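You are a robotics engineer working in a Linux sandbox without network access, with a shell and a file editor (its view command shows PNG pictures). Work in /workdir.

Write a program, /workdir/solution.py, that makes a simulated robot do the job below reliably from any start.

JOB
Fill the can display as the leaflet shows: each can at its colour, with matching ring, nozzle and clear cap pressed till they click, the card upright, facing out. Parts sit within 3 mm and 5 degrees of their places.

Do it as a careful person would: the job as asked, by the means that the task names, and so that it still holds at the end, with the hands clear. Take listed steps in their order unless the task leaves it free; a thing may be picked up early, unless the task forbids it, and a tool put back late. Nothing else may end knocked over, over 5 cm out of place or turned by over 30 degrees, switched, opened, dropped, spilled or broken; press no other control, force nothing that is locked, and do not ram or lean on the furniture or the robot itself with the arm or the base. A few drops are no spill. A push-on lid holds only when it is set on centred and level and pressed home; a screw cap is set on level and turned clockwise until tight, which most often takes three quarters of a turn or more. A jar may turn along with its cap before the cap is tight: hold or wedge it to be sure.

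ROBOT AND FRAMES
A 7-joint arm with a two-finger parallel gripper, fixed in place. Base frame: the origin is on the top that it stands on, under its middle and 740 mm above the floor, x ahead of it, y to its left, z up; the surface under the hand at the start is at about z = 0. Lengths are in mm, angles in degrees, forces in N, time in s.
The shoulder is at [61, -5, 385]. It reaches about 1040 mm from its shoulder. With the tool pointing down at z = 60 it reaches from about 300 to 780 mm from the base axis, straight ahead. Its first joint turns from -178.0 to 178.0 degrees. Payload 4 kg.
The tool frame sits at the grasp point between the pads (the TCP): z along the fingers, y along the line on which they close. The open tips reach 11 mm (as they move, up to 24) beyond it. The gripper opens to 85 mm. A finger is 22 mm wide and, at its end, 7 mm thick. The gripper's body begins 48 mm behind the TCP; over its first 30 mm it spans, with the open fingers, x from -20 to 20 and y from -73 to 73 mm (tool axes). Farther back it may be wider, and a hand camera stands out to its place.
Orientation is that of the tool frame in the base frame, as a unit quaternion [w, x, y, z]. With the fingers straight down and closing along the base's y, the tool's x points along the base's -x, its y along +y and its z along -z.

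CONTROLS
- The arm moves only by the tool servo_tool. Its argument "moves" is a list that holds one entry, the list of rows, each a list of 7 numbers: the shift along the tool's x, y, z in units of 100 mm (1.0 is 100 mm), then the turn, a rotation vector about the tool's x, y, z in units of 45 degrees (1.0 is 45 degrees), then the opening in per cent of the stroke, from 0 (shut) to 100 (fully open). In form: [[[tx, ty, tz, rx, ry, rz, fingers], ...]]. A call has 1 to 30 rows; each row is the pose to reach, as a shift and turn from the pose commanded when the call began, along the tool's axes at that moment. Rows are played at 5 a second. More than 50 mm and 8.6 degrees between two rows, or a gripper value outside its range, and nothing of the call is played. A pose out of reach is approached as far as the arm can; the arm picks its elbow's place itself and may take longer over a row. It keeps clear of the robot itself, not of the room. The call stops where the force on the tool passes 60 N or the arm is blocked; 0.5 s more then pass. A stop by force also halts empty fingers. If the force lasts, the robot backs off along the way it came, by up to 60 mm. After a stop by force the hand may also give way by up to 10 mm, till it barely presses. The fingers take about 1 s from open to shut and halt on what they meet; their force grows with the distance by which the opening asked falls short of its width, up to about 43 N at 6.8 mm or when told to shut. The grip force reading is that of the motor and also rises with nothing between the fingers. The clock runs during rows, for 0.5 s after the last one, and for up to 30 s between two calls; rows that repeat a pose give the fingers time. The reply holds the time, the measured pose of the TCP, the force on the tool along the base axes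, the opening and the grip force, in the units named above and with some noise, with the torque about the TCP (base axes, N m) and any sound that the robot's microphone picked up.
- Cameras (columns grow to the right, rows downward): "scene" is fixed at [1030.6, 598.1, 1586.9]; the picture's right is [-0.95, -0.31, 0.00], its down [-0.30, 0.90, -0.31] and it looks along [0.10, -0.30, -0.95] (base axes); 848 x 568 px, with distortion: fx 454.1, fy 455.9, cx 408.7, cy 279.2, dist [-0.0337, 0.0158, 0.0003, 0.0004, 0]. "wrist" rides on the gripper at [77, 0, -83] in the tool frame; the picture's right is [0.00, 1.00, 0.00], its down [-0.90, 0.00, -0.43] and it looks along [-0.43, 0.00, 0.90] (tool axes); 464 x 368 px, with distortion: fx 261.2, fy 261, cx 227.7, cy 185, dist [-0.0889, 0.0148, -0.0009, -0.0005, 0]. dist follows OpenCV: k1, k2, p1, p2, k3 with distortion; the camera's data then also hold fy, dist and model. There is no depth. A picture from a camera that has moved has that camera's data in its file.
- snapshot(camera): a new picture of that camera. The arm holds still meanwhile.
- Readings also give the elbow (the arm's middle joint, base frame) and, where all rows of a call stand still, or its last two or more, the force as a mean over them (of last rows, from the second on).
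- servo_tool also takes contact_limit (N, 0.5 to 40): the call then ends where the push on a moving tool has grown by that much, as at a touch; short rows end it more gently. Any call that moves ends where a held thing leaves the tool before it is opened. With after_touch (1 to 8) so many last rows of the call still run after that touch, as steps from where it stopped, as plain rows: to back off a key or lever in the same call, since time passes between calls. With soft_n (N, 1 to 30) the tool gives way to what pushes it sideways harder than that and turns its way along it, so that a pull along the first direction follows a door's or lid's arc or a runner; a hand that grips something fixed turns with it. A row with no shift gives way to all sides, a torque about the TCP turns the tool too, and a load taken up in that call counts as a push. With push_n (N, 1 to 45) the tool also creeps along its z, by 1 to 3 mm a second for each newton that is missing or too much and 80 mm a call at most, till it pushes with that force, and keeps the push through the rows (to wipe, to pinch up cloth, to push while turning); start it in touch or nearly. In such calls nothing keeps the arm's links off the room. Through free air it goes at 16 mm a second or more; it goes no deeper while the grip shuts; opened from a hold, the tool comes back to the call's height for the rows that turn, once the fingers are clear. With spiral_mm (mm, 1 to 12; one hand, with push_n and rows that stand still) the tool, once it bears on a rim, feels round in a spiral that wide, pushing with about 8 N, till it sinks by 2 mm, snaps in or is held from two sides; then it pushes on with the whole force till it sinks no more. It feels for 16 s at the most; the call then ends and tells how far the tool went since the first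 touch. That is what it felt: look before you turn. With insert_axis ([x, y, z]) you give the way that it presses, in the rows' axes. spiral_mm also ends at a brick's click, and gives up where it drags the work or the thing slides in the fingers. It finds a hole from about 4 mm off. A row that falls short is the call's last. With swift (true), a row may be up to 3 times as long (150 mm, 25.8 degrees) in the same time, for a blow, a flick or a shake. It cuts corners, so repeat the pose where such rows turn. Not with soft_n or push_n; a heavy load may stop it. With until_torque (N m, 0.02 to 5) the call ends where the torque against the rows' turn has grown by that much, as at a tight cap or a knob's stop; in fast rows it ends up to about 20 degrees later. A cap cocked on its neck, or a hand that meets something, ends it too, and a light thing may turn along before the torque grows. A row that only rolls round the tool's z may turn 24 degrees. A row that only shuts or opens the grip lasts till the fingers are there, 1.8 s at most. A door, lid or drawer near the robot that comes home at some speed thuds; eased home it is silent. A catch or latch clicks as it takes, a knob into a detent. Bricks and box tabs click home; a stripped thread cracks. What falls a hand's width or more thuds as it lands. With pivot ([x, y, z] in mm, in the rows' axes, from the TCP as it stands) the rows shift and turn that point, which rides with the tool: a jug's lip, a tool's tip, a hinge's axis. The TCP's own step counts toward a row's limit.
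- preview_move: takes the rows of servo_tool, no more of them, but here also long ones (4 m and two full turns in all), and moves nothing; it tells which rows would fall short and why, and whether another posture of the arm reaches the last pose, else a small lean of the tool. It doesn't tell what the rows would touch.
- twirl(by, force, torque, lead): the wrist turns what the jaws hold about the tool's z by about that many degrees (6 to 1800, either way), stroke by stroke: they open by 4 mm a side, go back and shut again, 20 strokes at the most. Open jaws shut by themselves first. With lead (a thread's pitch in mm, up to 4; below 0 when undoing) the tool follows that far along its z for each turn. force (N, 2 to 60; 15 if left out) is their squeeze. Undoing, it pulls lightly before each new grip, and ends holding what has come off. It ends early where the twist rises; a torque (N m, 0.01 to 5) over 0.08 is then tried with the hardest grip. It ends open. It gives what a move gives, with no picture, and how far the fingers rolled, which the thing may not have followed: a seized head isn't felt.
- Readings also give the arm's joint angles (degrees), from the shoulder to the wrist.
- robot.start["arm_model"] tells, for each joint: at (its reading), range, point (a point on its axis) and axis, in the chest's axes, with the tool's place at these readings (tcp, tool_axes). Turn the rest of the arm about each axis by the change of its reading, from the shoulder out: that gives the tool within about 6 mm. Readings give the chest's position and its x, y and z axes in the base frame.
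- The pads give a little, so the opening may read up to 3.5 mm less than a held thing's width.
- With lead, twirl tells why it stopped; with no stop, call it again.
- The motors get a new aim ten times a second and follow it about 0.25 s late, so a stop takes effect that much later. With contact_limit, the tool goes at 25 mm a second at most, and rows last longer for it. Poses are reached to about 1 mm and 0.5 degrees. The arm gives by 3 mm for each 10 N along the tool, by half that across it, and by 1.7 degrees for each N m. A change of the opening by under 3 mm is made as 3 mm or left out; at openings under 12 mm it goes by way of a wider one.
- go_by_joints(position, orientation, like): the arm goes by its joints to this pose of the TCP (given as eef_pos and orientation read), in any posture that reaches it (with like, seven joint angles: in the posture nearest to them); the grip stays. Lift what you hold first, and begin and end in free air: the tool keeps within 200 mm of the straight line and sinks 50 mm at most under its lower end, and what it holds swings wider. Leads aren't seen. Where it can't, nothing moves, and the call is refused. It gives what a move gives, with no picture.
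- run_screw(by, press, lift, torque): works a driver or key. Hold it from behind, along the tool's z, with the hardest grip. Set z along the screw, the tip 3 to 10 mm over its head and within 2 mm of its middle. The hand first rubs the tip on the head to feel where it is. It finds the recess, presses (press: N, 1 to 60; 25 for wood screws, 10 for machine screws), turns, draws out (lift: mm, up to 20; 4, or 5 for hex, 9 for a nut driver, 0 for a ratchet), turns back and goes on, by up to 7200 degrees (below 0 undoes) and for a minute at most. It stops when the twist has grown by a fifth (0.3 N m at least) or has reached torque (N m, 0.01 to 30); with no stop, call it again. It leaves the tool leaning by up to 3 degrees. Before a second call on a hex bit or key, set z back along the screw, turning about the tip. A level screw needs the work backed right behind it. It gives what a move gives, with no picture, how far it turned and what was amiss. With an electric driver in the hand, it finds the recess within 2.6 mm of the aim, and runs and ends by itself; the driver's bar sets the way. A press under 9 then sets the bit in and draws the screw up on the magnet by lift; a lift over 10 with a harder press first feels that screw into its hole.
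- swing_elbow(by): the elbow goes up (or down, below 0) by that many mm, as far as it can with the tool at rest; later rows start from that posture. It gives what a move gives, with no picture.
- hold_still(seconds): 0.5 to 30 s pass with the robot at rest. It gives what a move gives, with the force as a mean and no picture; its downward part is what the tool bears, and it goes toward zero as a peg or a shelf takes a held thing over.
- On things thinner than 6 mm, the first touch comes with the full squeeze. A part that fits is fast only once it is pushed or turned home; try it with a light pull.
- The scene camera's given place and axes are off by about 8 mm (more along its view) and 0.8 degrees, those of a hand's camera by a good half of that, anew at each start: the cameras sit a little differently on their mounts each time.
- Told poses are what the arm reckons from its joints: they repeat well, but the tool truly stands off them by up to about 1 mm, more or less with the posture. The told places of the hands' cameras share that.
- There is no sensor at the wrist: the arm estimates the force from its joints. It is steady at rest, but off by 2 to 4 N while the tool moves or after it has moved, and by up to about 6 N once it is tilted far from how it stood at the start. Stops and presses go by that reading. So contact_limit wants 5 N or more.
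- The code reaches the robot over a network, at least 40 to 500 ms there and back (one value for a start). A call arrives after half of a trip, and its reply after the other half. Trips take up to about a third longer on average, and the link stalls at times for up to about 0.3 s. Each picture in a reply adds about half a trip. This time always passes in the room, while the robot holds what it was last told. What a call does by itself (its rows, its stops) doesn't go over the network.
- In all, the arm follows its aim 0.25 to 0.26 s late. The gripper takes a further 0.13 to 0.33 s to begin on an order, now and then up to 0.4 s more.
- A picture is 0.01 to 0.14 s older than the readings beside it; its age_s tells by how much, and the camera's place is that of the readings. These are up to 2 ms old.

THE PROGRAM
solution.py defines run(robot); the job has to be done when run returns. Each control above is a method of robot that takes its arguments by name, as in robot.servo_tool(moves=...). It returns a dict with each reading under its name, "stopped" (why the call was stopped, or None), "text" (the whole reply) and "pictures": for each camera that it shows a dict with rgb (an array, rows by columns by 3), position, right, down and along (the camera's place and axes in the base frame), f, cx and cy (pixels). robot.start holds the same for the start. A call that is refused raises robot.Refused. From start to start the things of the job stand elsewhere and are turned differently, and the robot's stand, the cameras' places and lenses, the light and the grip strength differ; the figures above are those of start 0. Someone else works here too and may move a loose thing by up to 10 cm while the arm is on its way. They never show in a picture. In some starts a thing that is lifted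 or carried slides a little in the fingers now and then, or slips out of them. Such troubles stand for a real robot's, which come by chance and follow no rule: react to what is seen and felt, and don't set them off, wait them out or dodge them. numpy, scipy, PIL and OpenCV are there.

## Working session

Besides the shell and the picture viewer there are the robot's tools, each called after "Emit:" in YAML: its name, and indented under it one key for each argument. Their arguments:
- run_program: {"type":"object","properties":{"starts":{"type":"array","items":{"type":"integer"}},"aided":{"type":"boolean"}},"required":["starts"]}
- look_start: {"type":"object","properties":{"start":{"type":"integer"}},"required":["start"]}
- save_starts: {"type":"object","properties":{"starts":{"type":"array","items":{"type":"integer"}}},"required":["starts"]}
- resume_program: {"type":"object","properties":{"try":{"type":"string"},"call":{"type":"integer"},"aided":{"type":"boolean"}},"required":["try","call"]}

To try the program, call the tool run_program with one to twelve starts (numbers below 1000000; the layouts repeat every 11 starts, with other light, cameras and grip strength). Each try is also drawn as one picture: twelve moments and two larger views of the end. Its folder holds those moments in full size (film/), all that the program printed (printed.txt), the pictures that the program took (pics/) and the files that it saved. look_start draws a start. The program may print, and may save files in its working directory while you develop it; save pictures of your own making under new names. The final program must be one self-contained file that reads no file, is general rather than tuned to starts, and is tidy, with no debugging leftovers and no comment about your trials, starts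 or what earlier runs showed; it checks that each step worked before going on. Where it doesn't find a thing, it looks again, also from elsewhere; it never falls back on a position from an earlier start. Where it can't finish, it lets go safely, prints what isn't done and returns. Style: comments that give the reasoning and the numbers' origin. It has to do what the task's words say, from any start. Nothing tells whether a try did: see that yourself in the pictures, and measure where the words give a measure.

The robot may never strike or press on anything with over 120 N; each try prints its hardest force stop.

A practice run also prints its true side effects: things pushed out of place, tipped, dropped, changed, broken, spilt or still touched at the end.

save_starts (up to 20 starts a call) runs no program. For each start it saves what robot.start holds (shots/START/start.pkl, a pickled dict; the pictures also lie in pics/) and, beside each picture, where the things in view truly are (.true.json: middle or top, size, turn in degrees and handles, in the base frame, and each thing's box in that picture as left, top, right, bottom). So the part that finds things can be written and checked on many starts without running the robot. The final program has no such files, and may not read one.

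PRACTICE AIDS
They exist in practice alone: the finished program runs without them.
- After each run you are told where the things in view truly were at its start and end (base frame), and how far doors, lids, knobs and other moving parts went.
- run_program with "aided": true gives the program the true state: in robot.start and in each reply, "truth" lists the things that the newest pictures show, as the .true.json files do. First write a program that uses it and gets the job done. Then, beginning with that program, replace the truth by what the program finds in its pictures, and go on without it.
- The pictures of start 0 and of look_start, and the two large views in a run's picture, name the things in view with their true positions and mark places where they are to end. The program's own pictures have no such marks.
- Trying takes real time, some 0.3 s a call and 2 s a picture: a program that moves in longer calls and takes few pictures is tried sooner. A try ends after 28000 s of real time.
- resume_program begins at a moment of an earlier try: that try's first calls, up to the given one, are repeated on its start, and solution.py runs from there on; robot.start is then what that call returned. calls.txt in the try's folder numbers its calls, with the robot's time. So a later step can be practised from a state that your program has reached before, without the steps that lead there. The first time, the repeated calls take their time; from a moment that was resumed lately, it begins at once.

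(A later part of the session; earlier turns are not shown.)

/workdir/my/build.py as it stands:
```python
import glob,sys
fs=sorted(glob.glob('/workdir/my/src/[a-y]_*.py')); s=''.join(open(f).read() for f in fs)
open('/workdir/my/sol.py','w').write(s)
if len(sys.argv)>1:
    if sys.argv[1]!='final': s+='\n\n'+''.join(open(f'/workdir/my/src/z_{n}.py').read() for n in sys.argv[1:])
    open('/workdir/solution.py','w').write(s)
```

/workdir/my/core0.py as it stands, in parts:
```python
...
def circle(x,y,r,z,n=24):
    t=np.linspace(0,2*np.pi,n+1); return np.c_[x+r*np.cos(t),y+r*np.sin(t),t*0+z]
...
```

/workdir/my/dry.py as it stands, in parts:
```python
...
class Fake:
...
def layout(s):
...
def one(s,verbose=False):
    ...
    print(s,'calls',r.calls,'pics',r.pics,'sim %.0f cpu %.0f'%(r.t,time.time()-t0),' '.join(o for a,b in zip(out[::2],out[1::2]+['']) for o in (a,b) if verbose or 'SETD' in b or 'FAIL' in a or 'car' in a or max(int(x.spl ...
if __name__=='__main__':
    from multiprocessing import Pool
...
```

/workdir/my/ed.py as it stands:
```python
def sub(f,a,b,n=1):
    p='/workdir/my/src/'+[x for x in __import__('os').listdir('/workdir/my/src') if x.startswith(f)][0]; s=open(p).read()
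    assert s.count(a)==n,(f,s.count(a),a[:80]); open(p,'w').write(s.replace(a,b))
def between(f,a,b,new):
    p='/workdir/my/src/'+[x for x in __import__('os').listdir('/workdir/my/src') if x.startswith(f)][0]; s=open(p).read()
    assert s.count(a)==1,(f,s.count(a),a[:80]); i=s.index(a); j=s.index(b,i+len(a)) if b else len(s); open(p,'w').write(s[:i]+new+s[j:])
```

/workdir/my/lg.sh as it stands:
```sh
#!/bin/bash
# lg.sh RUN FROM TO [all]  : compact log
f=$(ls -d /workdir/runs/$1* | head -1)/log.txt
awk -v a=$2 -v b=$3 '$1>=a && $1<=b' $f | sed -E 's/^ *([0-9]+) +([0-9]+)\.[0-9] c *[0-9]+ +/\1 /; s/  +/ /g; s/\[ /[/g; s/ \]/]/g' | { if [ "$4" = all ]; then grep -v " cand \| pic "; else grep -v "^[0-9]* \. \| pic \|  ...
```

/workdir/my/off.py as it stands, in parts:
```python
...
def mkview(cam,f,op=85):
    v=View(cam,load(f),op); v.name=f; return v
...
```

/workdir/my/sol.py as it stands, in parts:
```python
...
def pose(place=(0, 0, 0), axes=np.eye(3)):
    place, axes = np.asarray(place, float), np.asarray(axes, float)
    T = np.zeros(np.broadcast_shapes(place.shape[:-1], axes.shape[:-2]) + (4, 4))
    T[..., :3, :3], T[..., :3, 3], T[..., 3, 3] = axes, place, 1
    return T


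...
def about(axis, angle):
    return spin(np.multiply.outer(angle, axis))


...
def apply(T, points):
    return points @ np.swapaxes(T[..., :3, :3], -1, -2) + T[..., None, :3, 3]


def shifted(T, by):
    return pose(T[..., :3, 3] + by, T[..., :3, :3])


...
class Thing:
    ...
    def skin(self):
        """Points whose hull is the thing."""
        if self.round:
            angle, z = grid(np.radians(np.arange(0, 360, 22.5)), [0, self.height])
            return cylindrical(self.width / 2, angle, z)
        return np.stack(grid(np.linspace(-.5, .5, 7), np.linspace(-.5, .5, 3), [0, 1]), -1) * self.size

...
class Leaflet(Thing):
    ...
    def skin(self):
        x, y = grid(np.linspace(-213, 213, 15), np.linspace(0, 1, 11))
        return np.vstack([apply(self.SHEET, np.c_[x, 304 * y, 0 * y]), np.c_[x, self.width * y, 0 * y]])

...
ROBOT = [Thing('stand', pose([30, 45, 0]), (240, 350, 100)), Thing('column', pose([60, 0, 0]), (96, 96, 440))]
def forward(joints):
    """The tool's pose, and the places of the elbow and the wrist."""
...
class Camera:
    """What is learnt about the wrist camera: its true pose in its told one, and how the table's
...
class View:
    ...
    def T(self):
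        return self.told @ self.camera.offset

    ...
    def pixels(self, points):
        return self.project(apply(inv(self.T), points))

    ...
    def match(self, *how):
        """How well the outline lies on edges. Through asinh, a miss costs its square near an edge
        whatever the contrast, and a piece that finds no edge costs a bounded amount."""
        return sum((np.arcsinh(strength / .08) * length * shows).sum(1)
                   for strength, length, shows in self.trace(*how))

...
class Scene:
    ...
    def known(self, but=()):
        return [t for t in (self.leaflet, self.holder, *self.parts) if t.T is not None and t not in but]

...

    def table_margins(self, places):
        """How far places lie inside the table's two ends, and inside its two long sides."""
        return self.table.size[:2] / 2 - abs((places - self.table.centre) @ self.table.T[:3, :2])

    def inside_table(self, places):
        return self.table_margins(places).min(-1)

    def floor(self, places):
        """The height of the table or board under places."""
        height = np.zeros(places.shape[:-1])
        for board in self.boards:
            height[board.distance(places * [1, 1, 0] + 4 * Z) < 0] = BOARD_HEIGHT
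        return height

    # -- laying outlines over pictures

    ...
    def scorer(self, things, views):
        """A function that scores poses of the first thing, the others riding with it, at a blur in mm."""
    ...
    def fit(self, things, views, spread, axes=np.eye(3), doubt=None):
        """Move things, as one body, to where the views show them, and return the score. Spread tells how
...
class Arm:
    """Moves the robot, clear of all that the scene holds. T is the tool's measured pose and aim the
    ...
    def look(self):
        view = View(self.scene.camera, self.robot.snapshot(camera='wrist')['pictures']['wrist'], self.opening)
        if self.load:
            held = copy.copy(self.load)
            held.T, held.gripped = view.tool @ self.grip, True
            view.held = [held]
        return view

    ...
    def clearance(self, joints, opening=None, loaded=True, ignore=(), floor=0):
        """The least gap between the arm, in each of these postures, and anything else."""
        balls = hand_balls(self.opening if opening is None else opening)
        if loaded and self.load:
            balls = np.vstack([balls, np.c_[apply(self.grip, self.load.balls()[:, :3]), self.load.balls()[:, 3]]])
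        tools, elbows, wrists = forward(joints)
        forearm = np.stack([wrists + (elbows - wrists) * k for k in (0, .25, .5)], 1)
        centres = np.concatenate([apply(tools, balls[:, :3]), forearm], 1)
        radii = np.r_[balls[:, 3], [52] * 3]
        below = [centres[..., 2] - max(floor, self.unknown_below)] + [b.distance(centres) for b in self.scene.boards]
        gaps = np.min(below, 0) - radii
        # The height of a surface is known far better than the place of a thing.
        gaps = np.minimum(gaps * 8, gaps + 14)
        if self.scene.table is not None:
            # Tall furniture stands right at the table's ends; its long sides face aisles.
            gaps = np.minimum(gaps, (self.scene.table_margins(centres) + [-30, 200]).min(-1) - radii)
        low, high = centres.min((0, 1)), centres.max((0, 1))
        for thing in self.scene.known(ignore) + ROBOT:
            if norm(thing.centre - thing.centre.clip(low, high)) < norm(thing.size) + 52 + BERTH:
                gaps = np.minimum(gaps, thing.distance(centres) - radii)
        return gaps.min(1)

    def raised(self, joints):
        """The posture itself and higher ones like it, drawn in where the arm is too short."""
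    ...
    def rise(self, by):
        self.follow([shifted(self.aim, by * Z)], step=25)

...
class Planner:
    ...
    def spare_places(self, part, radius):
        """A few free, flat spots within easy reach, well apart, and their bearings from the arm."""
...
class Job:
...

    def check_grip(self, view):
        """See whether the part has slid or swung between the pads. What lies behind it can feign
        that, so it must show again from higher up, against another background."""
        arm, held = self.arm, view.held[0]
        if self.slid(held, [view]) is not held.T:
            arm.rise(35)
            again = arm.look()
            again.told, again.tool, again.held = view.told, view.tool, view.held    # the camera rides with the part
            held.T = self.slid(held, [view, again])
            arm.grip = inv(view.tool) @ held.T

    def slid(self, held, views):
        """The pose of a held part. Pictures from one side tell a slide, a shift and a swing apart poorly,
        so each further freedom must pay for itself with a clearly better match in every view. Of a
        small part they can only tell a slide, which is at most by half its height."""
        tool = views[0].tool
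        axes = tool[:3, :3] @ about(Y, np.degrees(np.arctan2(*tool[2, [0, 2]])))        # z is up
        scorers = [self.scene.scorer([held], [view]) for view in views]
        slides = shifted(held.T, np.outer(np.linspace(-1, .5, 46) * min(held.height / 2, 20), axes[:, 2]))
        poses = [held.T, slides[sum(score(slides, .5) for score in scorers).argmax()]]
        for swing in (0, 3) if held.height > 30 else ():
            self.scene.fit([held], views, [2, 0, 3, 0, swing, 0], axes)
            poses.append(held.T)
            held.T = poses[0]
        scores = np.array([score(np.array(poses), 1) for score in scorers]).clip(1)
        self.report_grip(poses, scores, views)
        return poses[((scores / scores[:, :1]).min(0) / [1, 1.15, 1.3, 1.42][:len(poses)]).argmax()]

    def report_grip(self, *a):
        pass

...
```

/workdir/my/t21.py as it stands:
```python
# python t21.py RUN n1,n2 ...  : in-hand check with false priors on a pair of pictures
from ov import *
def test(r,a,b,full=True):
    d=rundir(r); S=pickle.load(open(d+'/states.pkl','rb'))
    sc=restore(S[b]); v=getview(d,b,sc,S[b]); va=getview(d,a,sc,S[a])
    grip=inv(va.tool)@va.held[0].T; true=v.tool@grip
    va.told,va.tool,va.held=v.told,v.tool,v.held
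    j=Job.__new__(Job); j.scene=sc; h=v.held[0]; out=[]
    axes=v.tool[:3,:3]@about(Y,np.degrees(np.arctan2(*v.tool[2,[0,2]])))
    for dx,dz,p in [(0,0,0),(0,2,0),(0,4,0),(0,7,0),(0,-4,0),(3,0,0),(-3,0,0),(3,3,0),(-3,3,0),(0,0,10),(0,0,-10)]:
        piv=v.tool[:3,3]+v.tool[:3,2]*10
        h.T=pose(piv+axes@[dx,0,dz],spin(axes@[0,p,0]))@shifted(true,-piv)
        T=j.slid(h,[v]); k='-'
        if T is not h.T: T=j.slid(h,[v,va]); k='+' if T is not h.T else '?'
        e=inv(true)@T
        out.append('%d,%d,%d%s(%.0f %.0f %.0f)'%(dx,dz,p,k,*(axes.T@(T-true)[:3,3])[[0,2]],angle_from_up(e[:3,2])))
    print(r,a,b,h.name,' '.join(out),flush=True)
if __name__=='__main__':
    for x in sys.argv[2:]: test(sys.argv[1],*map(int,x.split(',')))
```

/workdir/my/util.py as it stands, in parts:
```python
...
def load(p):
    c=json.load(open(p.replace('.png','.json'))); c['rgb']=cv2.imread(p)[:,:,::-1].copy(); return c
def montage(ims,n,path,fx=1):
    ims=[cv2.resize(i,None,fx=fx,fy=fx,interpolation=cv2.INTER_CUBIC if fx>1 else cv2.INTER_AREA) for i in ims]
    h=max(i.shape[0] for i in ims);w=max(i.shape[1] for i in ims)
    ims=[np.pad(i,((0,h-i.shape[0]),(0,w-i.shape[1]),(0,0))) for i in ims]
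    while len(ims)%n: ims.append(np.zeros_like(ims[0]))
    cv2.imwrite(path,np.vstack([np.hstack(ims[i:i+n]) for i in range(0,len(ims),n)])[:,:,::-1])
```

```bash
cd /workdir/my; cat > e4.py <<'E'
from ed import *
between('h_','''    def check_grip(self, view):''','''    def report_grip''','''    def check_grip(self, view):
        """See whether the part has slid or swung between the pads. What lies behind it can feign
        that, so the same must show again from higher up, against another background."""
        arm, grip = self.arm, self.seen_grip(view)
        if not np.allclose(grip, arm.grip):
            arm.rise(35)
            again = self.seen_grip(arm.look())
            if norm(apply(again - grip, arm.load.skin()), axis=1).mean() < 1.5 + arm.load.height / 40:
                arm.grip, view.held[0].T = again, view.tool @ again

    def seen_grip(self, view):
        """A picture from one side tells a slide, a shift and a swing apart poorly, so each further freedom
        must pay for itself with a clearly better match. Of a small part it can only tell a slide."""
        held = copy.copy(view.held[0])
        view, view.held = copy.copy(view), view.held
        axes = view.tool[:3, :3] @ about(Y, np.degrees(np.arctan2(*view.tool[2, [0, 2]])))      # z is up
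        score = self.scene.scorer([held], [view])
        slides = shifted(held.T, np.outer(np.linspace(-1, .5, 46) * min(held.height / 2, 20), axes[:, 2]))
        poses = [held.T, slides[score(slides, .5).argmax()]]
        for swing in (0, 3) if held.height > 30 else ():
            self.scene.fit([held], [view], [2, 0, 3, 0, swing, 0], axes)
            poses.append(held.T)
            held.T = poses[0]
        scores = score(np.array(poses), 1)
        self.report_grip(poses, scores[None], view)
        return inv(view.tool) @ poses[(scores / [1, 1.15, 1.3, 1.42][:len(poses)]).argmax()]

'''.replace('''        held = copy.copy(view.held[0])
        view, view.held = copy.copy(view), view.held
''','''        held = view.held[0]
'''))
E
python e4.py; python - <<'E'
s=open('/workdir/my/t21.py').read()
s=s.replace('''        T=j.slid(h,[v]); k='-'
        if T is not h.T: T=j.slid(h,[v,va]); k='+' if T is not h.T else '?'
''','''        T=h.T; g=j.seen_grip(v); k='-'
        if not np.allclose(v.tool@g,T):
            g2=j.seen_grip(va); k='?'
            if norm(apply(g2-g,h.skin()),axis=1).mean()<1.5+h.height/40: k='+'; T=v.tool@g2
''')
open('/workdir/my/t21.py','w').write(s)
E
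python t21.py 016_start0 310,312 312,310 59,61 108,110 158,160 188,190 278,280; python t21.py 016_start1 67,69; python dry.py 7 6 9 1
```

```text
016_start0 310 312 nozzle 0,0,0-(0 0 0) 0,2,0+(-0 -0 0) 0,4,0+(-0 -0 0) 0,7,0+(-0 -0 0) 0,-4,0+(0 -0 0) 3,0,0+(3 -4 0) -3,0,0+(-3 3 0) 3,3,0+(3 -4 0) -3,3,0-(-3 3 0) 0,0,10-(-3 0 10) 0,0,-10+(3 0 10)
016_start0 312 310 nozzle 0,0,0?(0 0 0) 0,2,0+(0 -5 0) 0,4,0?(0 4 0) 0,7,0-(-0 7 0) 0,-4,0-(-0 -4 0) 3,0,0?(3 -0 0) -3,0,0+(-3 0 0) 3,3,0-(3 3 0) -3,3,0?(-3 3 0) 0,0,10?(-1 -1 10) 0,0,-10?(1 1 10)
016_start0 59 61 green can 0,0,0-(0 0 0) 0,2,0+(-0 -1 0) 0,4,0+(-0 -1 0) 0,7,0+(0 -0 0) 0,-4,0+(-0 -1 0) 3,0,0?(3 0 0) -3,0,0+(-3 3 0) 3,3,0-(3 3 0) -3,3,0-(-3 3 0) 0,0,10+(0 0 0) 0,0,-10+(0 0 0)
016_start0 108 110 yellow can 0,0,0-(0 0 0) 0,2,0+(0 -1 0) 0,4,0+(-0 -1 0) 0,7,0+(0 -1 0) 0,-4,0+(0 -1 0) 3,0,0+(3 -6 0) -3,0,0+(-3 3 0) 3,3,0?(3 3 0) -3,3,0-(-3 3 0) 0,0,10+(-1 2 1) 0,0,-10?(14 1 10)
016_start0 158 160 yellow ring 0,0,0-(0 0 0) 0,2,0-(0 2 0) 0,4,0+(-0 0 0) 0,7,0+(0 1 0) 0,-4,0+(-0 -1 0) 3,0,0+(3 -4 0) -3,0,0+(-3 3 0) 3,3,0+(3 -3 0) -3,3,0-(-3 3 0) 0,0,10?(-3 0 10) 0,0,-10-(3 0 10)
016_start0 188 190 blue ring 0,0,0-(0 0 0) 0,2,0+(0 0 0) 0,4,0+(0 0 0) 0,7,0+(-0 1 0) 0,-4,0+(0 -1 0) 3,0,0+(3 -3 0) -3,0,0+(-3 3 0) 3,3,0+(3 -3 0) -3,3,0-(-3 3 0) 0,0,10+(-3 3 10) 0,0,-10-(3 0 10)
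016_start0 278 280 green ring 0,0,0-(0 0 0) 0,2,0-(-0 2 0) 0,4,0+(0 1 0) 0,7,0+(0 1 0) 0,-4,0+(0 -1 0) 3,0,0-(3 -0 0) -3,0,0+(-3 3 0) 3,3,0+(3 -2 0) -3,3,0-(-3 3 0) 0,0,10?(-3 1 10) 0,0,-10-(3 -0 10)
016_start1 67 69 green can 0,0,0-(0 0 0) 0,2,0-(0 2 0) 0,4,0-(-0 4 0) 0,7,0-(-0 7 0) 0,-4,0?(0 -4 0) 3,0,0-(3 -0 0) -3,0,0-(-3 0 0) 3,3,0+(3 0 0) -3,3,0+(2 3 6) 0,0,10+(-6 6 6) 0,0,-10+(2 3 6)
6 calls 311 pics 119 sim 694 cpu 4 [rcan L30 h-195 g28 L30 g46] [ccar L0 h82 g67 L3 g4] 
 
1 calls 331 pics 121 sim 737 cpu 6 [gcan L50 h-225 g22 L40 g49] [ccar L40 h-45 g13 L40 g60 SETDOWN] [ccar L0 h-145 g69 L3 g5] 
 
9 calls 344 pics 126 sim 775 cpu 20 [rcan L30 h-47 g19 L30 g21 SETDOWN] [rcan L40 h-230 g14 L50 g13] [ccar L30 h-225 g56 L30 g55 SETDOWN] [ccar L0 h-110 g24 L3 g5] 
 multiprocessing.pool.RemoteTraceback: 
"""
Traceback (most recent call last):
  File "/workdir/my/dry.py", line 64, in one
    print(s,'calls',r.calls,'pics',r.pics,'sim %.0f cpu %.0f'%(r.t,time.time()-t0),' '.join(o for a,b in zip(out[::2],out[1::2]+['']) for o in (a,b) if verbose or 'SETD' in b or 'FAIL' in a or 'car' in a or max(int(x.split('L')[1].split()[0]) for x in (a,b))>25 or min(int(x.split(' g')[-1].split()[0].strip(']')) for x in (a,b))<12)[:900],'\n',b.getvalue()[:300],flush=True)
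                                                                                   ~~~~~~~~^^^^^^^^^^^^^^^^^^^^^^^^^^^^^^^^^^^^^^^^^^^^^^^^^^^^^^^^^^^^^^^^^^^^^^^^^^^^^^^^^^^^^^^^^^^^^^^^^^^^^^^^^^^^^^^^^^^^^^^^^^^^^^^^^^^^^^^^^^^^^^^^^^^^^^^^^^^^^^^^^^^^^^^^^^^^^^^^^^^^^^^^^^^^^^^^^^^^^^^^^^^^^^^^^^^^^^^^^^^^^^^^^^^^^^^^^^^^^^^^^^
  File "/workdir/my/dry.py", line 64, in <genexpr>
    print(s,'calls',r.calls,'pics',r.pics,'sim %.0f cpu %.0f'%(r.t,time.time()-t0),' '.join(o for a,b in zip(out[::2],out[1::2]+['']) for o in (a,b) if verbose or 'SETD' in b or 'FAIL' in a or 'car' in a or max(int(x.split('L')[1].split()[0]) for x in (a,b))>25 or min(int(x.split(' g')[-1].split()[0].strip(']')) for x in (a,b))<12)[:900],'\n',b.getvalue()[:300],flush=True)
                                                                                                                                                                                                               ~~~^^^^^^^^^^^^^^^^^^^^^^^^^^^^^^^^^^^^^^^^^^^^^^^^
  File "/workdir/my/dry.py", line 64, in <genexpr>
    print(s,'calls',r.calls,'pics',r.pics,'sim %.0f cpu %.0f'%(r.t,time.time()-t0),' '.join(o for a,b in zip(out[::2],out[1::2]+['']) for o in (a,b) if verbose or 'SETD' in b or 'FAIL' in a or 'car' in a or max(int(x.split('L')[1].split()[0]) for x in (a,b))>25 or min(int(x.split(' g')[-1].split()[0].strip(']')) for x in (a,b))<12)[:900],'\n',b.getvalue()[:300],flush=True)
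                                                                                                                                                                                                                   ~~~^^^^^^^^^^^^^^^^^^^^^^^^^^^^
ValueError: invalid literal for int() with base 10: 'the'
"""

The above exception was the direct cause of the following exception:

Traceback (most recent call last):
  File "/workdir/my/dry.py", line 67, in <module>
    with Pool(2) as P: P.map(one,[int(a) for a in sys.argv[1:]],1)
                       ~~~~~^^^^^^^^^^^^^^^^^^^^^^^^^^^^^^^^^^^^^^
ValueError: invalid literal for int() with base 10: 'the'
```

```bash
cd /workdir/my; sed -i "s/or 'FAIL' in a or/or 'FAIL' in a+b or/" dry.py; python dry.py 7; cat > map.py <<'E'
from dry import *
def draw(sc,extra=()):
    k=.42; im=np.full((620,460,3),40,np.uint8); P=lambda p:np.int32(np.c_[(p[:,0]+150)*k,(950-p[:,1])*k])
    for t,c in [(sc.table,(90,120,100))]+[(b,(170,130,80)) for b in sc.boards]+[(r,(120,120,120)) for r in ROBOT]+[(t,{'red':(255,0,0),'yellow':(255,255,0),'green':(0,255,0),'blue':(60,60,255)}.get(t.colour,(255,255,255))) for t in sc.known()]:
        cv2.fillConvexPoly(im,cv2.convexHull(P(apply(t.T,t.skin()))),c)
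    for p in extra: cv2.circle(im,P(p[None])[0],5,(255,0,255),-1)
    return im
if __name__=='__main__':
    ims=[]
    for s in map(int,sys.argv[1:]):
        sc=layout(s); j=Job(Fake()); vars(j.scene).update(vars(sc))
        try: ex=j.planner.spare_places(sc.parts[0],62)[0][:,0]
        except Trouble: ex=()
        ims.append(draw(sc,ex)); cv2.putText(ims[-1],str(s),(5,20),0,.7,(255,255,0),2)
    montage(ims,3,'a.png')
E
python map.py 7 6 9 1 10 3
```

```text
7 calls 51 pics 16 sim 116 cpu 8 [rcan L21 h-268 g16 L10 g32 SETDOWN] [rcan L50 h62 g20 
FAIL the red can could not be fitted 
 no clear way for the arm; trying again
no clear way for the arm; trying again
no clear way for the arm; trying again
no clear way for the arm; trying again
no clear way for the arm; trying again
no clear way for the arm; trying again
```

View /workdir/my/a.png

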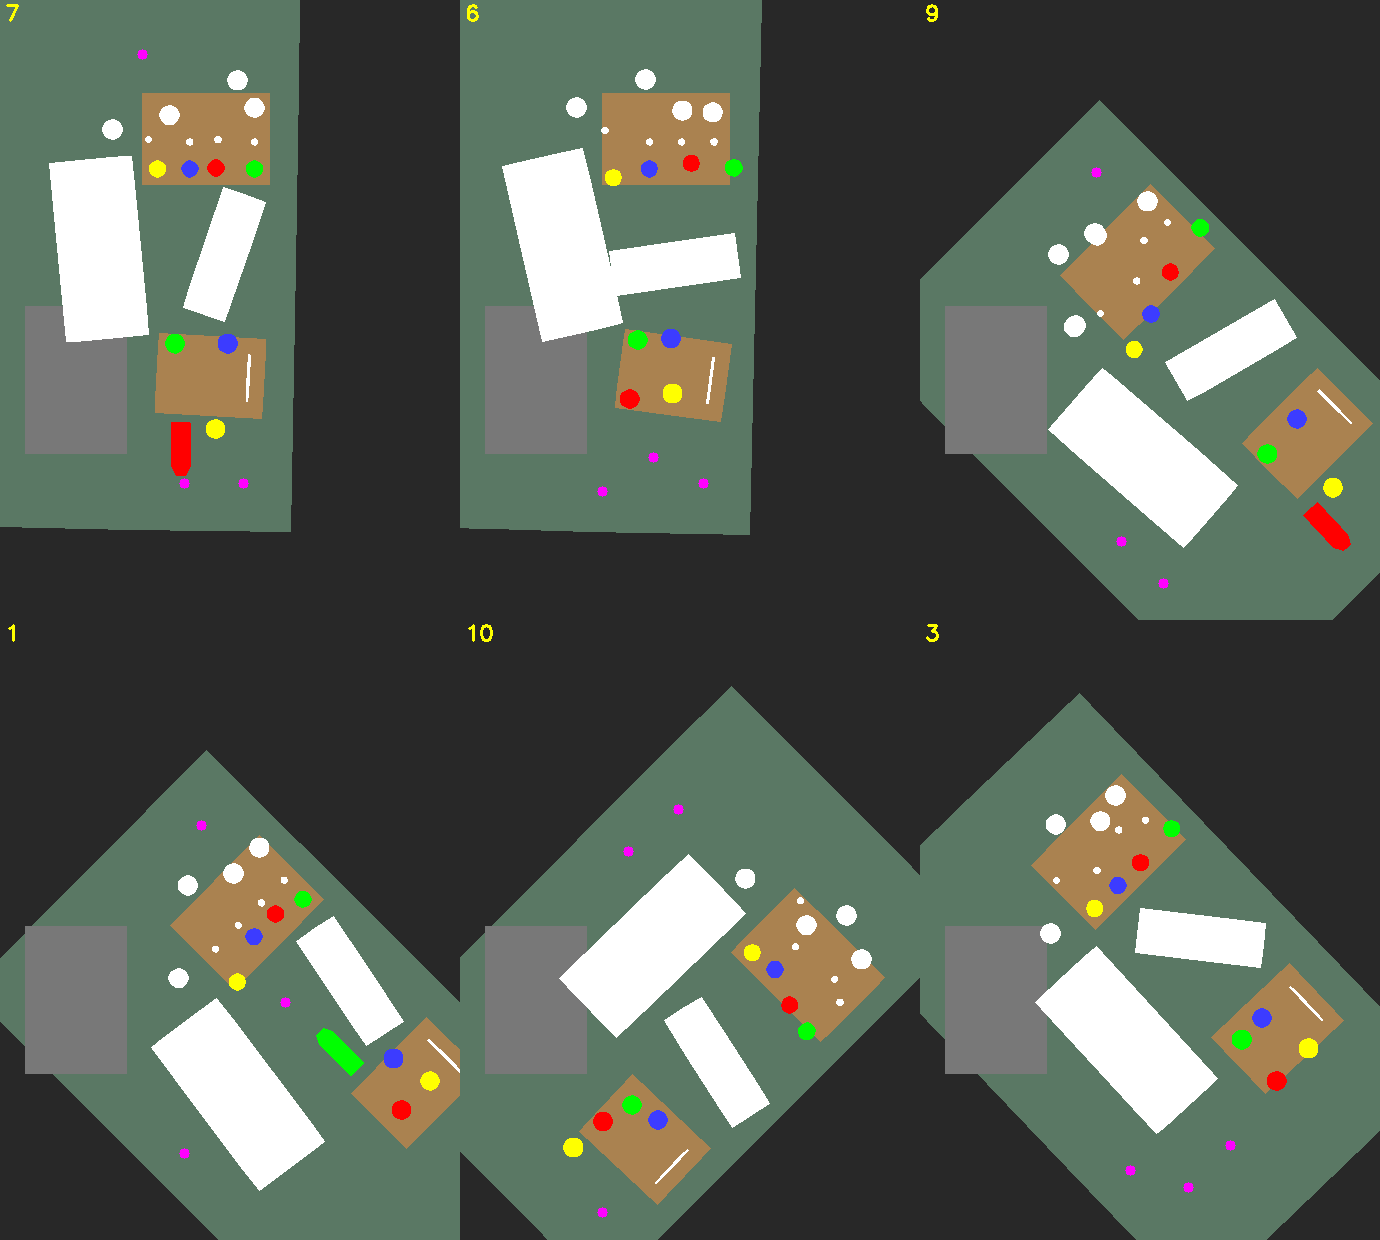

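```bash
cd /workdir/my; cat > t22.py <<'E'
import dry
from dry import *
R=Arm.route
def route(s,goal):
    try: return R(s,goal)
    except Trouble:
        if not hasattr(s,'told'):
            s.told=1
            print('from',s.joints.round(),s.T[:3,3],'to',goal.round(),forward(goal)[0][:3,3],s.clearance(np.array([s.joints,goal])))
            for n in (s.raised(s.joints),s.raised(goal)): print(np.array(n).round(),s.clearance(np.array(n)))
            hubs=np.array([s.joints,goal]); hubs[:,1:4]=5,0,85; print(s.clearance(hubs))
            a=s.raised(s.joints)[-1]; b=s.raised(goal)[-1]
            for x,y in ((a,b),(a,hubs[0]),(hubs[0],hubs[1]),(hubs[1],b),(s.joints,a),(b,goal)): print(s.clearance(np.linspace(x,y,12)))
        raise
Arm.route=route
one(7,True)
E
python t22.py; ls ../shots/7/pics ../runs/016_start7 | head -30
```

```text
7 calls 51 pics 16 sim 116 cpu 10 [gcan L20 h-150 g60 L20 g46] [rcan L21 h-268 g16 L10 g32 SETDOWN] [rcan L50 h62 g20 
FAIL the red can could not be fitted 
 from [   4.   53.    0.   96. -136.  -70.   28.] [ 442.8 -176.4  172.5] to [42. 56.  0. 79. -0. 85. -1.] [335.7 250.4 164.4] [17.3 34.9]
[[   4.   53.    0.   96. -136.  -70.   28.]
 [   4.   47.    0.   96. -138.  -74.   32.]
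 [   4.   40.    0.   94. -139.  -81.   38.]
 [   4.   33.    0.   89. -1
../runs/016_start7:
calls.txt
ck_37.pkl
ck_61.pkl
film
film.png
log.txt
pics
printed.txt
solution.py
states.pkl

../shots/7/pics:
000_scene.json
000_scene.png
000_scene.true.json
000_wrist.json
000_wrist.png
000_wrist.true.json
```

View /workdir/shots/7/pics/000_scene.png

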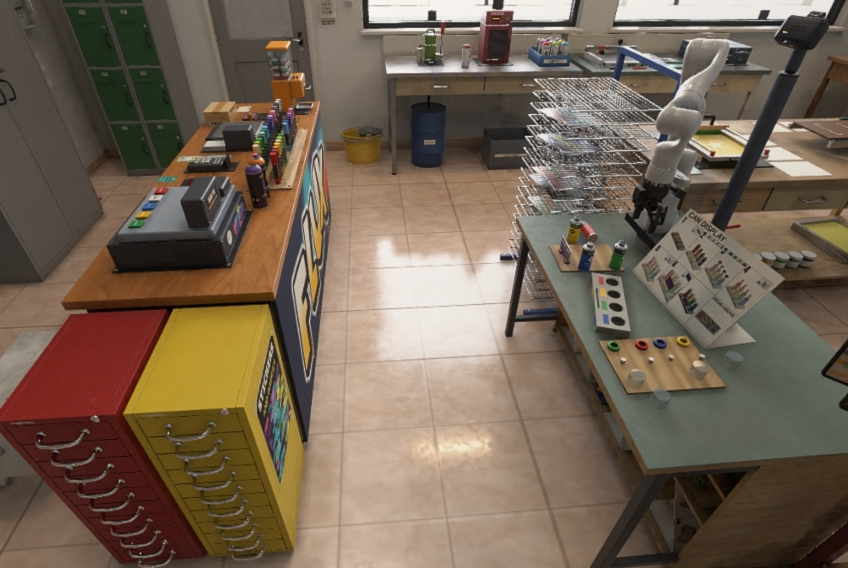

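```bash
cd /workdir/my; cat > t23.py <<'E'
from dry import *
ims=[]
for s in (7,0,3,10,4,2):
    sc=layout(s); v=mkview(Camera(),f'/workdir/shots/{s}/pics/000_scene.png')
    T=sc.table.T.copy()
    if T[1,0]>0: T=T@pose(axes=about(Z,180))      # +x is the right end
    L,W=sc.table.size[:2]/2
    im=cv2.resize(v.rgb,None,fx=2,fy=2,interpolation=cv2.INTER_CUBIC)
    def line(P,c): cv2.polylines(im,[np.int32(v.pixels(apply(T,np.array(P,float)))*2)],False,c,1,cv2.LINE_AA)
    for off,c in ((0,(255,0,255)),(100,(255,255,0)),(200,(0,255,255))):
        line([[L+off,-W,-740],[L+off,W,-740]],c)
    line([[L,-W,0],[L,W,0]],(255,0,255))
    for off,c in ((0,(255,0,255)),(100,(255,255,0)),(200,(0,255,255))): line([[L+off,-W,500],[L+off,W,500]],c)
    c=np.int32(v.pixels(apply(T,np.array([[L+100,0,-100.]])))[0]*2); x0,y0=np.clip(c-[340,300],0,[1696-680,1136-600])
    ims.append(im[y0:y0+600,x0:x0+680]); print(s,L*2,W*2,apply(inv(T),v.T[None,:3,3]))
montage(ims[:4],2,'a.png')
E
python t23.py
```

```text
7 1275.9780727811656 765.2838507755017 [[-1213.3   992.9  1069.6]]
0 1273.5453027010972 811.692972818891 [[-481.2  732.7 1586.9]]
3 1246.6070727769566 800.1436595991019 [[ 548.  1080.7 1583.6]]
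10 1239.3356477455761 806.5862976594091 [[-1220.3   664.9  1008. ]]
4 1264.9031245912965 802.6418511238682 [[-1290.8  1255.8   914.4]]
2 1266.5413233616518 803.5196476830196 [[-588.9  940.5 1597. ]]
```

View /workdir/my/a.png

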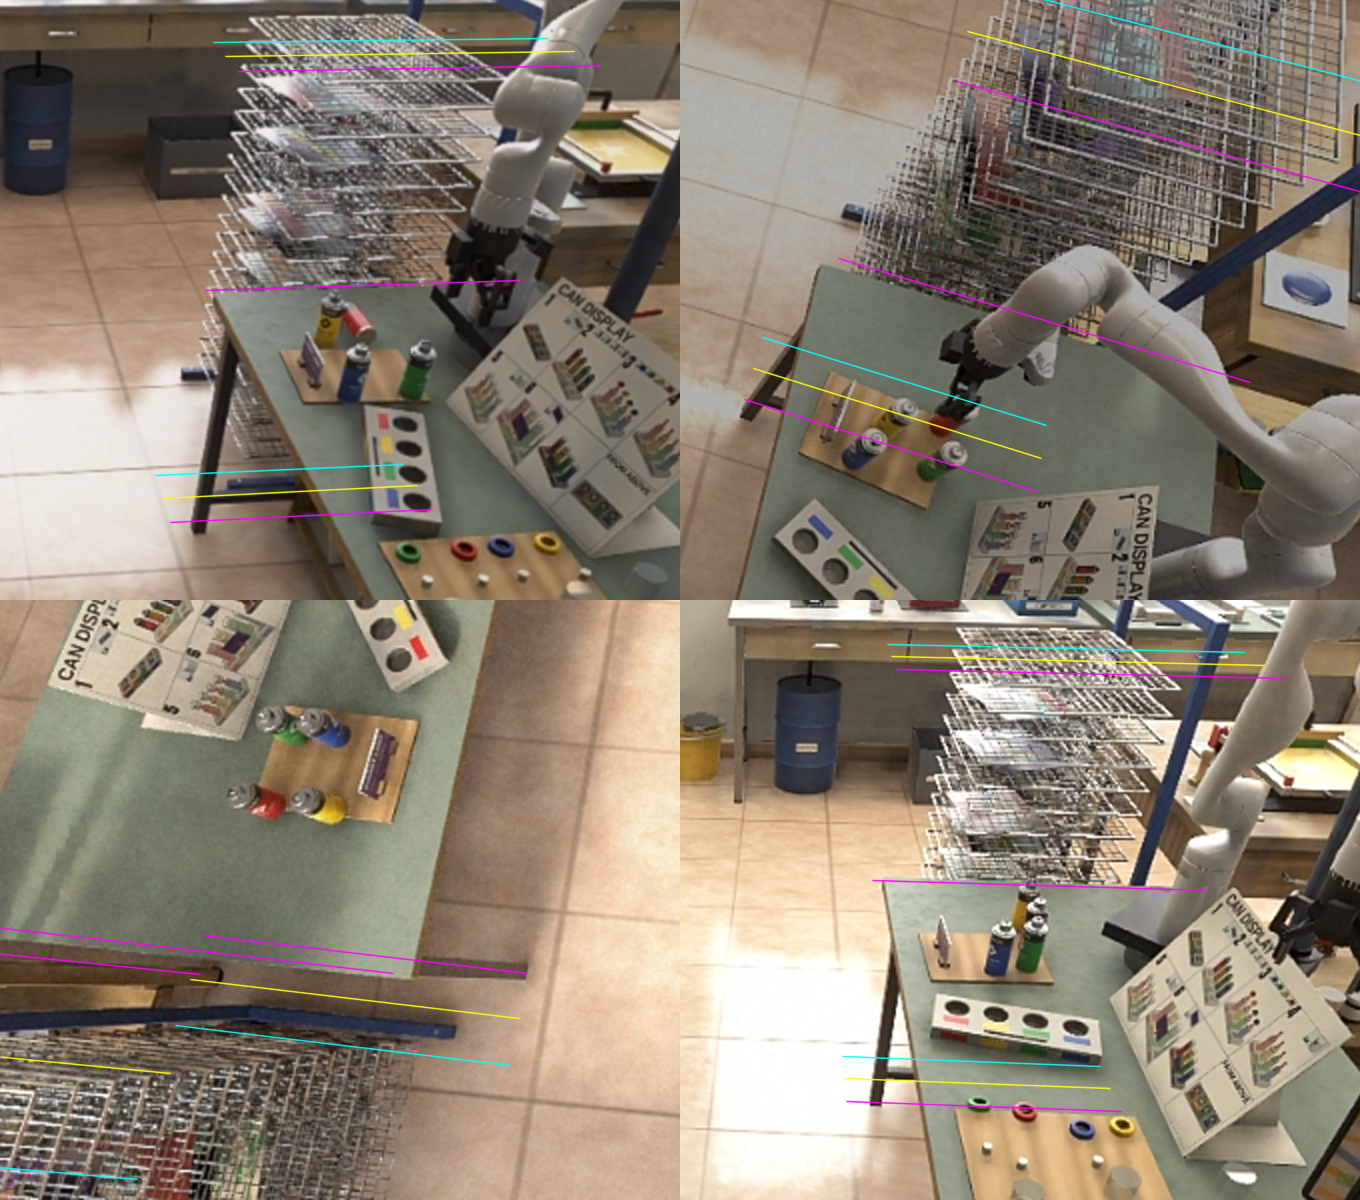

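```bash
cd /workdir/my; cat > e5.py <<'E'
from ed import *
between('e_','''    def table_margins(self, places):''','''    def floor(''','''    def inside_table(self, places):
        return (self.table.size[:2] / 2 - abs((places - self.table.centre) @ self.table.T[:3, :2])).min(-1)

    def inside_room(self, places):
        """How far places are from the furniture. A poster stand overhangs the table's left end by up
        to 30 mm, a wire rack stands 130 mm off its right end, and its long sides face aisles."""
        along, across = np.moveaxis((places - self.table.centre) @ self.table.T[:3, :2], -1, 0)
        leftward, (length, width) = along * np.sign(self.table.T[1, 0]), self.table.size[:2] / 2
        return np.min([length - 30 - leftward, length + 90 + leftward, width + 200 - abs(across)], 0)

''')
sub('f_','''            # Tall furniture stands right at the table's ends; its long sides face aisles.
            gaps = np.minimum(gaps, (self.scene.table_margins(centres) + [-30, 200]).min(-1) - radii)
''','''            gaps = np.minimum(gaps, self.scene.inside_room(centres) - radii)
''')
E
python e5.py; sed -i 's/\[:300\],flush/[:900],flush/' dry.py; python t22.py
```

```text
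7 calls 323 pics 119 sim 730 cpu 5 [gcan L20 h-150 g60 L20 g46] [rcan L35 h-269 g18 L60 g44] [ycan L10 h-195 g63 L10 g24] [bcan L10 h-165 g36 L10 g39] [yrin L0 h-105 g15 L0 g18] [brin L0 h-135 g15 L0 g18] [rrin L0 h-120 g15 L0 g18] [grin L0 h-120 g15 L0 g18] [nnoz L0 h-105 g16 L0 g17] [nnoz L0 h-105 g16 L0 g17] [nnoz L0 h-120 g16 L0 g17] [nnoz L10 h-120 g16 L10 g17] [ccap L10 h-150 g21 L10 g28] [ccap L0 h-105 g27 L0 g26] [ccap L20 h-105 g25 L20 g23] [ccap L20 h-120 g25 L20 g19] [ccar L0 h-93 g67 L3 g4] 
 
```

```bash
cd /workdir/my; cat > e6.py <<'E'
from ed import *
between('e_','''    def inside_room(self, places):''','''    def floor(''','''    def inside_room(self, places):
        """How far places are from the furniture. A poster stand overhangs the table's left end by up to
        30 mm and a wire rack stands 130 mm off its right end; in front is an aisle, behind it a narrow one."""
        axes = self.table.T[:3, :2] * np.sign(self.table.T[[1, 0], [0, 1]])
        left, ahead = np.moveaxis((places - self.table.centre) @ axes, -1, 0)
        length, width = self.table.size[:2] / 2
        return np.min([length - 30 - left, length + 90 + left, width + 400 - ahead, width + 200 + ahead], 0)

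''')
E
python e6.py; python build.py debug; echo /workdir/runs/016_start0/ck_292.pkl > resume.txt; sed -n 290,295p ../runs/016_start0/calls.txt | cut -c1-150
```

```text
290 559.5 s servo_tool
291 561.0 s servo_tool
292 561.3 s snapshot
293 563.6 s servo_tool
294 564.9 s go_by_joints
295 567.9 s go_by_joints
```

Emit:
resume_program:
  try: "016_start0"
  call: 292
  aided: true

```text
start 0: the program ran to its end; ended at 1047 s after 280 calls; force stops 0; side effects: none; picture: runs/017_start0/film.png
truly, at the start (base frame, mm): can display holder middle [505.0, 114.0, 15.0], turned -30.0 degrees; red pocket can middle [406.0, -227.0, 71.0], turned 144.0 degrees; yellow pocket can middle [510.0, -186.0, 71.0], turned -177.0 degrees; green pocket can middle [414.0, -133.0, 71.0], turned -153.0 degrees; blue pocket can middle [551.0, -112.0, 71.0], turned -168.0 degrees; display card middle [603.0, -178.0, 41.0], turned 83.0 degrees; red colour ring middle [538.0, 316.0, 14.0], turned 101.0 degrees; spray nozzle middle [605.0, 412.0, 16.0], turned 90.0 degrees; clear overcap middle [619.0, 516.0, 28.0], turned 80.0 degrees; yellow colour ring middle [366.0, 293.0, 6.0], turned 81.0 degrees; spray nozzle middle [528.0, 412.0, 16.0], turned 90.0 degrees; clear overcap middle [534.0, 460.0, 28.0], turned 177.0 degrees; green colour ring middle [653.0, 432.0, 11.0], turned -86.0 degrees; spray nozzle middle [500.0, 415.0, 16.0], turned 170.0 degrees; clear overcap middle [384.0, 565.0, 20.0], turned 106.0 degrees; blue colour ring middle [464.0, 327.0, 14.0], turned 139.0 degrees
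truly, at the end (base frame, mm): can display holder middle [506.0, 114.0, 15.0], turned -30.0 degrees; red pocket can middle [421.0, 185.0, 71.0], turned -160.0 degrees; yellow pocket can middle [484.0, 148.0, 71.0], turned -157.0 degrees; green pocket can middle [546.0, 112.0, 71.0], turned -114.0 degrees; blue pocket can middle [608.0, 76.0, 71.0], turned -133.0 degrees; display card middle [485.0, 80.0, 41.0], turned -30.0 degrees; red colour ring middle [421.0, 185.0, 118.0], turned 92.0 degrees; spray nozzle middle [608.0, 76.0, 134.0], turned 61.0 degrees; clear overcap middle [608.0, 76.0, 128.0], turned 30.0 degrees; yellow colour ring middle [484.0, 148.0, 118.0], turned 17.0 degrees; spray nozzle middle [546.0, 112.0, 134.0], turned 28.0 degrees; clear overcap middle [546.0, 112.0, 128.0], turned 152.0 degrees; green colour ring middle [546.0, 112.0, 118.0], turned 116.0 degrees; spray nozzle middle [484.0, 148.0, 134.0], turned 157.0 degrees; clear overcap middle [484.0, 148.0, 128.0], turned 64.0 degrees; blue colour ring middle [608.0, 76.0, 118.0], turned 112.0 degrees
The display is filled.
```

```bash
cd /workdir/my; W=170 ./lg.sh 017_start0 292 600 | grep -v "display True\|^[0-9]* > \|^[0-9]* place\|^[0-9]* took\|^[0-9]* grip " | head -120
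```

```text
292 #### PART nozzle red
298 = nozzle [373.8 412.6 16.] t0 y-3 ERR [-126.2 -2.4 -0.] tilt 0/0 pres [1.0, 0.98]
298 take c0.3 [373.8 412.6 35.] lean0 head-130 q [53. 52. 0. 92. -0. 37. -3.]
307 bring True [421.1 185.7 152.8] lean0 head-150 q [27. 29. 0. 111. 0. 41. 2.]
310 gripfit [0. 0.] p0 s[103.] | [-0. -0.3] p0 s[104.]
312 gripfit [0. 0.] p0 s[115.] | [0. -0.3] p0 s[116.]
319 pressed True
322 #### PART nozzle yellow
328 = nozzle [499.6 416.3 16.] t0 y-5 ERR [-0.4 1.3 0.] tilt 0/0 pres [1.0, 0.64]
328 take c1.0 [494.3 413.5 35.] lean0 head-153 q [44. 59. 0. 72. 0. 49. -16.]
337 bring True [477. 147.5 152.8] lean0 head-165 q [19. 32. 0. 104. -0. 44. -5.]
340 gripfit [0. 0.] p0 s[118.] | [0. 0.] p0 s[118.]
342 gripfit [0. 0.] p0 s[98.] | [0. -0.3] p0 s[98.]
349 pressed True
352 #### PART nozzle green
358 = nozzle [527.7 412.6 16.] t0 y8 ERR [-0.3 0.6 0.] tilt 0/0 pres [1.0, 1.0]
358 take c0.7 [526.4 406.8 35.] lean0 head-103 q [41. 61. 0. 66. -0. 52. 36.]
367 bring True [539.7 111.2 153.2] lean0 head-166 q [13. 37. 0. 94. -0. 49. 1.]
370 gripfit [0. -0.] p0 s[114.] | [0. -0.] p0 s[114.]
372 gripfit [0. 0.] p0 s[97.] | [0. 0.] p0 s[97.]
380 pressed True
383 #### PART nozzle blue
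388 = nozzle [604.8 412.8 16.] t0 y-1 ERR [-0.2 0.8 0.] tilt 0/0 pres [1.0, 0.99]
388 take c0.3 [604.8 412.8 35.] lean0 head-136 q [37. 71. 0. 44. -0. 66. 7.]
397 bring True [608. 76.2 152.6] lean0 head-166 q [8. 44. 0. 80. 0. 57. 6.]
400 gripfit [0. 0.] p0 s[94.] | [0. -0.3] p0 s[95.]
402 gripfit [0. 0.] p0 s[85.] | [0. -0.5] p0 s[87.]
410 pressed True
413 #### PART cap red
419 = cap [245.5 374.4 19.5] t0 y-0 ERR [-138.5 -190.6 -0.5] tilt 0/0 pres [0.5, 0.72]
419 take c0.4 [247.5 378. 34.1] lean10 head-118 q [63. 49. 0. 101. -0. 40. -1.]
428 bring True [425.6 186.9 142.6] lean10 head-165 q [26. 33. 0. 99. -2. 58. -10.]
431 gripfit [0. 0.] p0 s[352.] | [-0. -1.3] p0 s[290.] | [-2.3 1.8] p0 s[352.] | [1. 0.8] p-5 s[381.]
433 gripfit [-0. 0.] p0 s[341.] | [-0. 0.] p0 s[341.] | [-2.8 3.2] p-0 s[286.] | [-1.6 1.5] p-6 s[361.]
440 pressed True
443 #### PART cap yellow
449 = cap [383.4 565.7 19.5] t0 y2 ERR [-0.6 0.7 -0.5] tilt 0/0 pres [0.57, 0.72]
449 take c0.2 [383.4 565.7 34.8] lean0 head-124 q [60. 66. 0. 56. 0. 59. -5.]
458 bring True [484.5 149.3 143.5] lean0 head-165 q [19. 31. 0. 101. 0. 47. -5.]
461 gripfit [-0. 0.] p0 s[332.] | [0. -5.8] p0 s[312.] | [-3. 2.8] p0 s[381.] | [-3.4 2.7] p1 s[390.]
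463 gripfit [0. 0.] p0 s[427.] | [0. -1.3] p0 s[486.] | [-0.7 -1.9] p-0 s[515.] | [0.8 -1.7] p-4 s[506.]
470 pressed True
473 #### PART cap green
479 = cap [533.4 460.5 27.5] t0 y-4 ERR [-0.6 0.5 -0.5] tilt 0/0 pres [0.63, 0.66]
479 take c0.2 [533.4 460.5 42.8] lean0 head-140 q [44. 66. 0. 53. -0. 61. -4.]
488 bring True [546.2 112.8 143.1] lean0 head-165 q [13. 37. 0. 91. 0. 53. 2.]
491 gripfit [0. 0.] p0 s[502.] | [0. 0.] p0 s[502.] | [-1.5 1.3] p-0 s[527.] | [0.2 -3.2] p2 s[526.]
493 gripfit [0. 0.] p0 s[607.] | [0. -1.9] p0 s[610.] | [-1.6 1.5] p-0 s[626.] | [-0.4 0.8] p-1 s[637.]
500 pressed True
503 #### PART cap blue
509 = cap [618.5 517.1 27.5] t0 y-6 ERR [-0.5 1.1 -0.5] tilt 0/0 pres [0.51, 0.86]
509 take c0.3 [617.7 516.2 42.7] lean10 head-130 q [42. 75. 0. 32. -2. 63. 9.]
518 bring True [607.3 76.8 143.1] lean10 head-180 q [9. 37. 0. 91. 2. 42. -11.]
520 gripfit [0. 0.] p0 s[211.] | [0. 7.8] p0 s[139.] | [4.4 -3.2] p-0 s[251.] | [6.4 0.9] p-14 s[307.]
522 gripfit [0. 0.] p0 s[250.] | [0. 1.3] p0 s[249.] | [-0.1 1.2] p-0 s[252.] | [3.1 -0.] p-5 s[295.]
524 gripfit [0. 0.] p0 s[172.] | [-0.1 -19.5] p0 s[385.] | [-5.5 4.2] p0 s[386.] | [-5.8 2.7] p7 s[416.]
526 gripfit [0. 0.] p0 s[214.] | [-0.1 -19.5] p0 s[198.] | [5. -3.7] p-0 s[271.] | [5. -2.2] p-5 s[303.]
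534 pressed True
537 #### PART card None
543 find ['card None']
549 find ['card [603.4 -176.5 40.5] t0 y83 ERR [0.4 1.5 -0.5] tilt 0/0 dyaw-0.4']
553 = card [603.5 -177.8 40.5] t0 y83 ERR [0.5 0.2 -0.5] tilt 0/0 dyaw-0.4 pres [0.89, 1.0]
553 take c2.5 [603.5 -177.8 84.9] lean0 head-97 q [-18. 52. 0. 78. -0. 50. 101.]
562 bring True [483.8 77.1 94.4] lean3 head-210 q [9. 36. 0. 111. -5. 31. -35.]
564 gripfit [0. 0.] p0 s[836.] | [-0. -6.7] p0 s[845.] | [6.7 -2.7] p0 s[869.] | [-9.6 -2.2] p14 s[1050.]
566 gripfit [0. 0.] p0 s[771.] | [0. 0.7] p0 s[778.] | [8.5 4.3] p-0 s[832.] | [-2.6 -1.5] p7 s[1006.]
572 END
```

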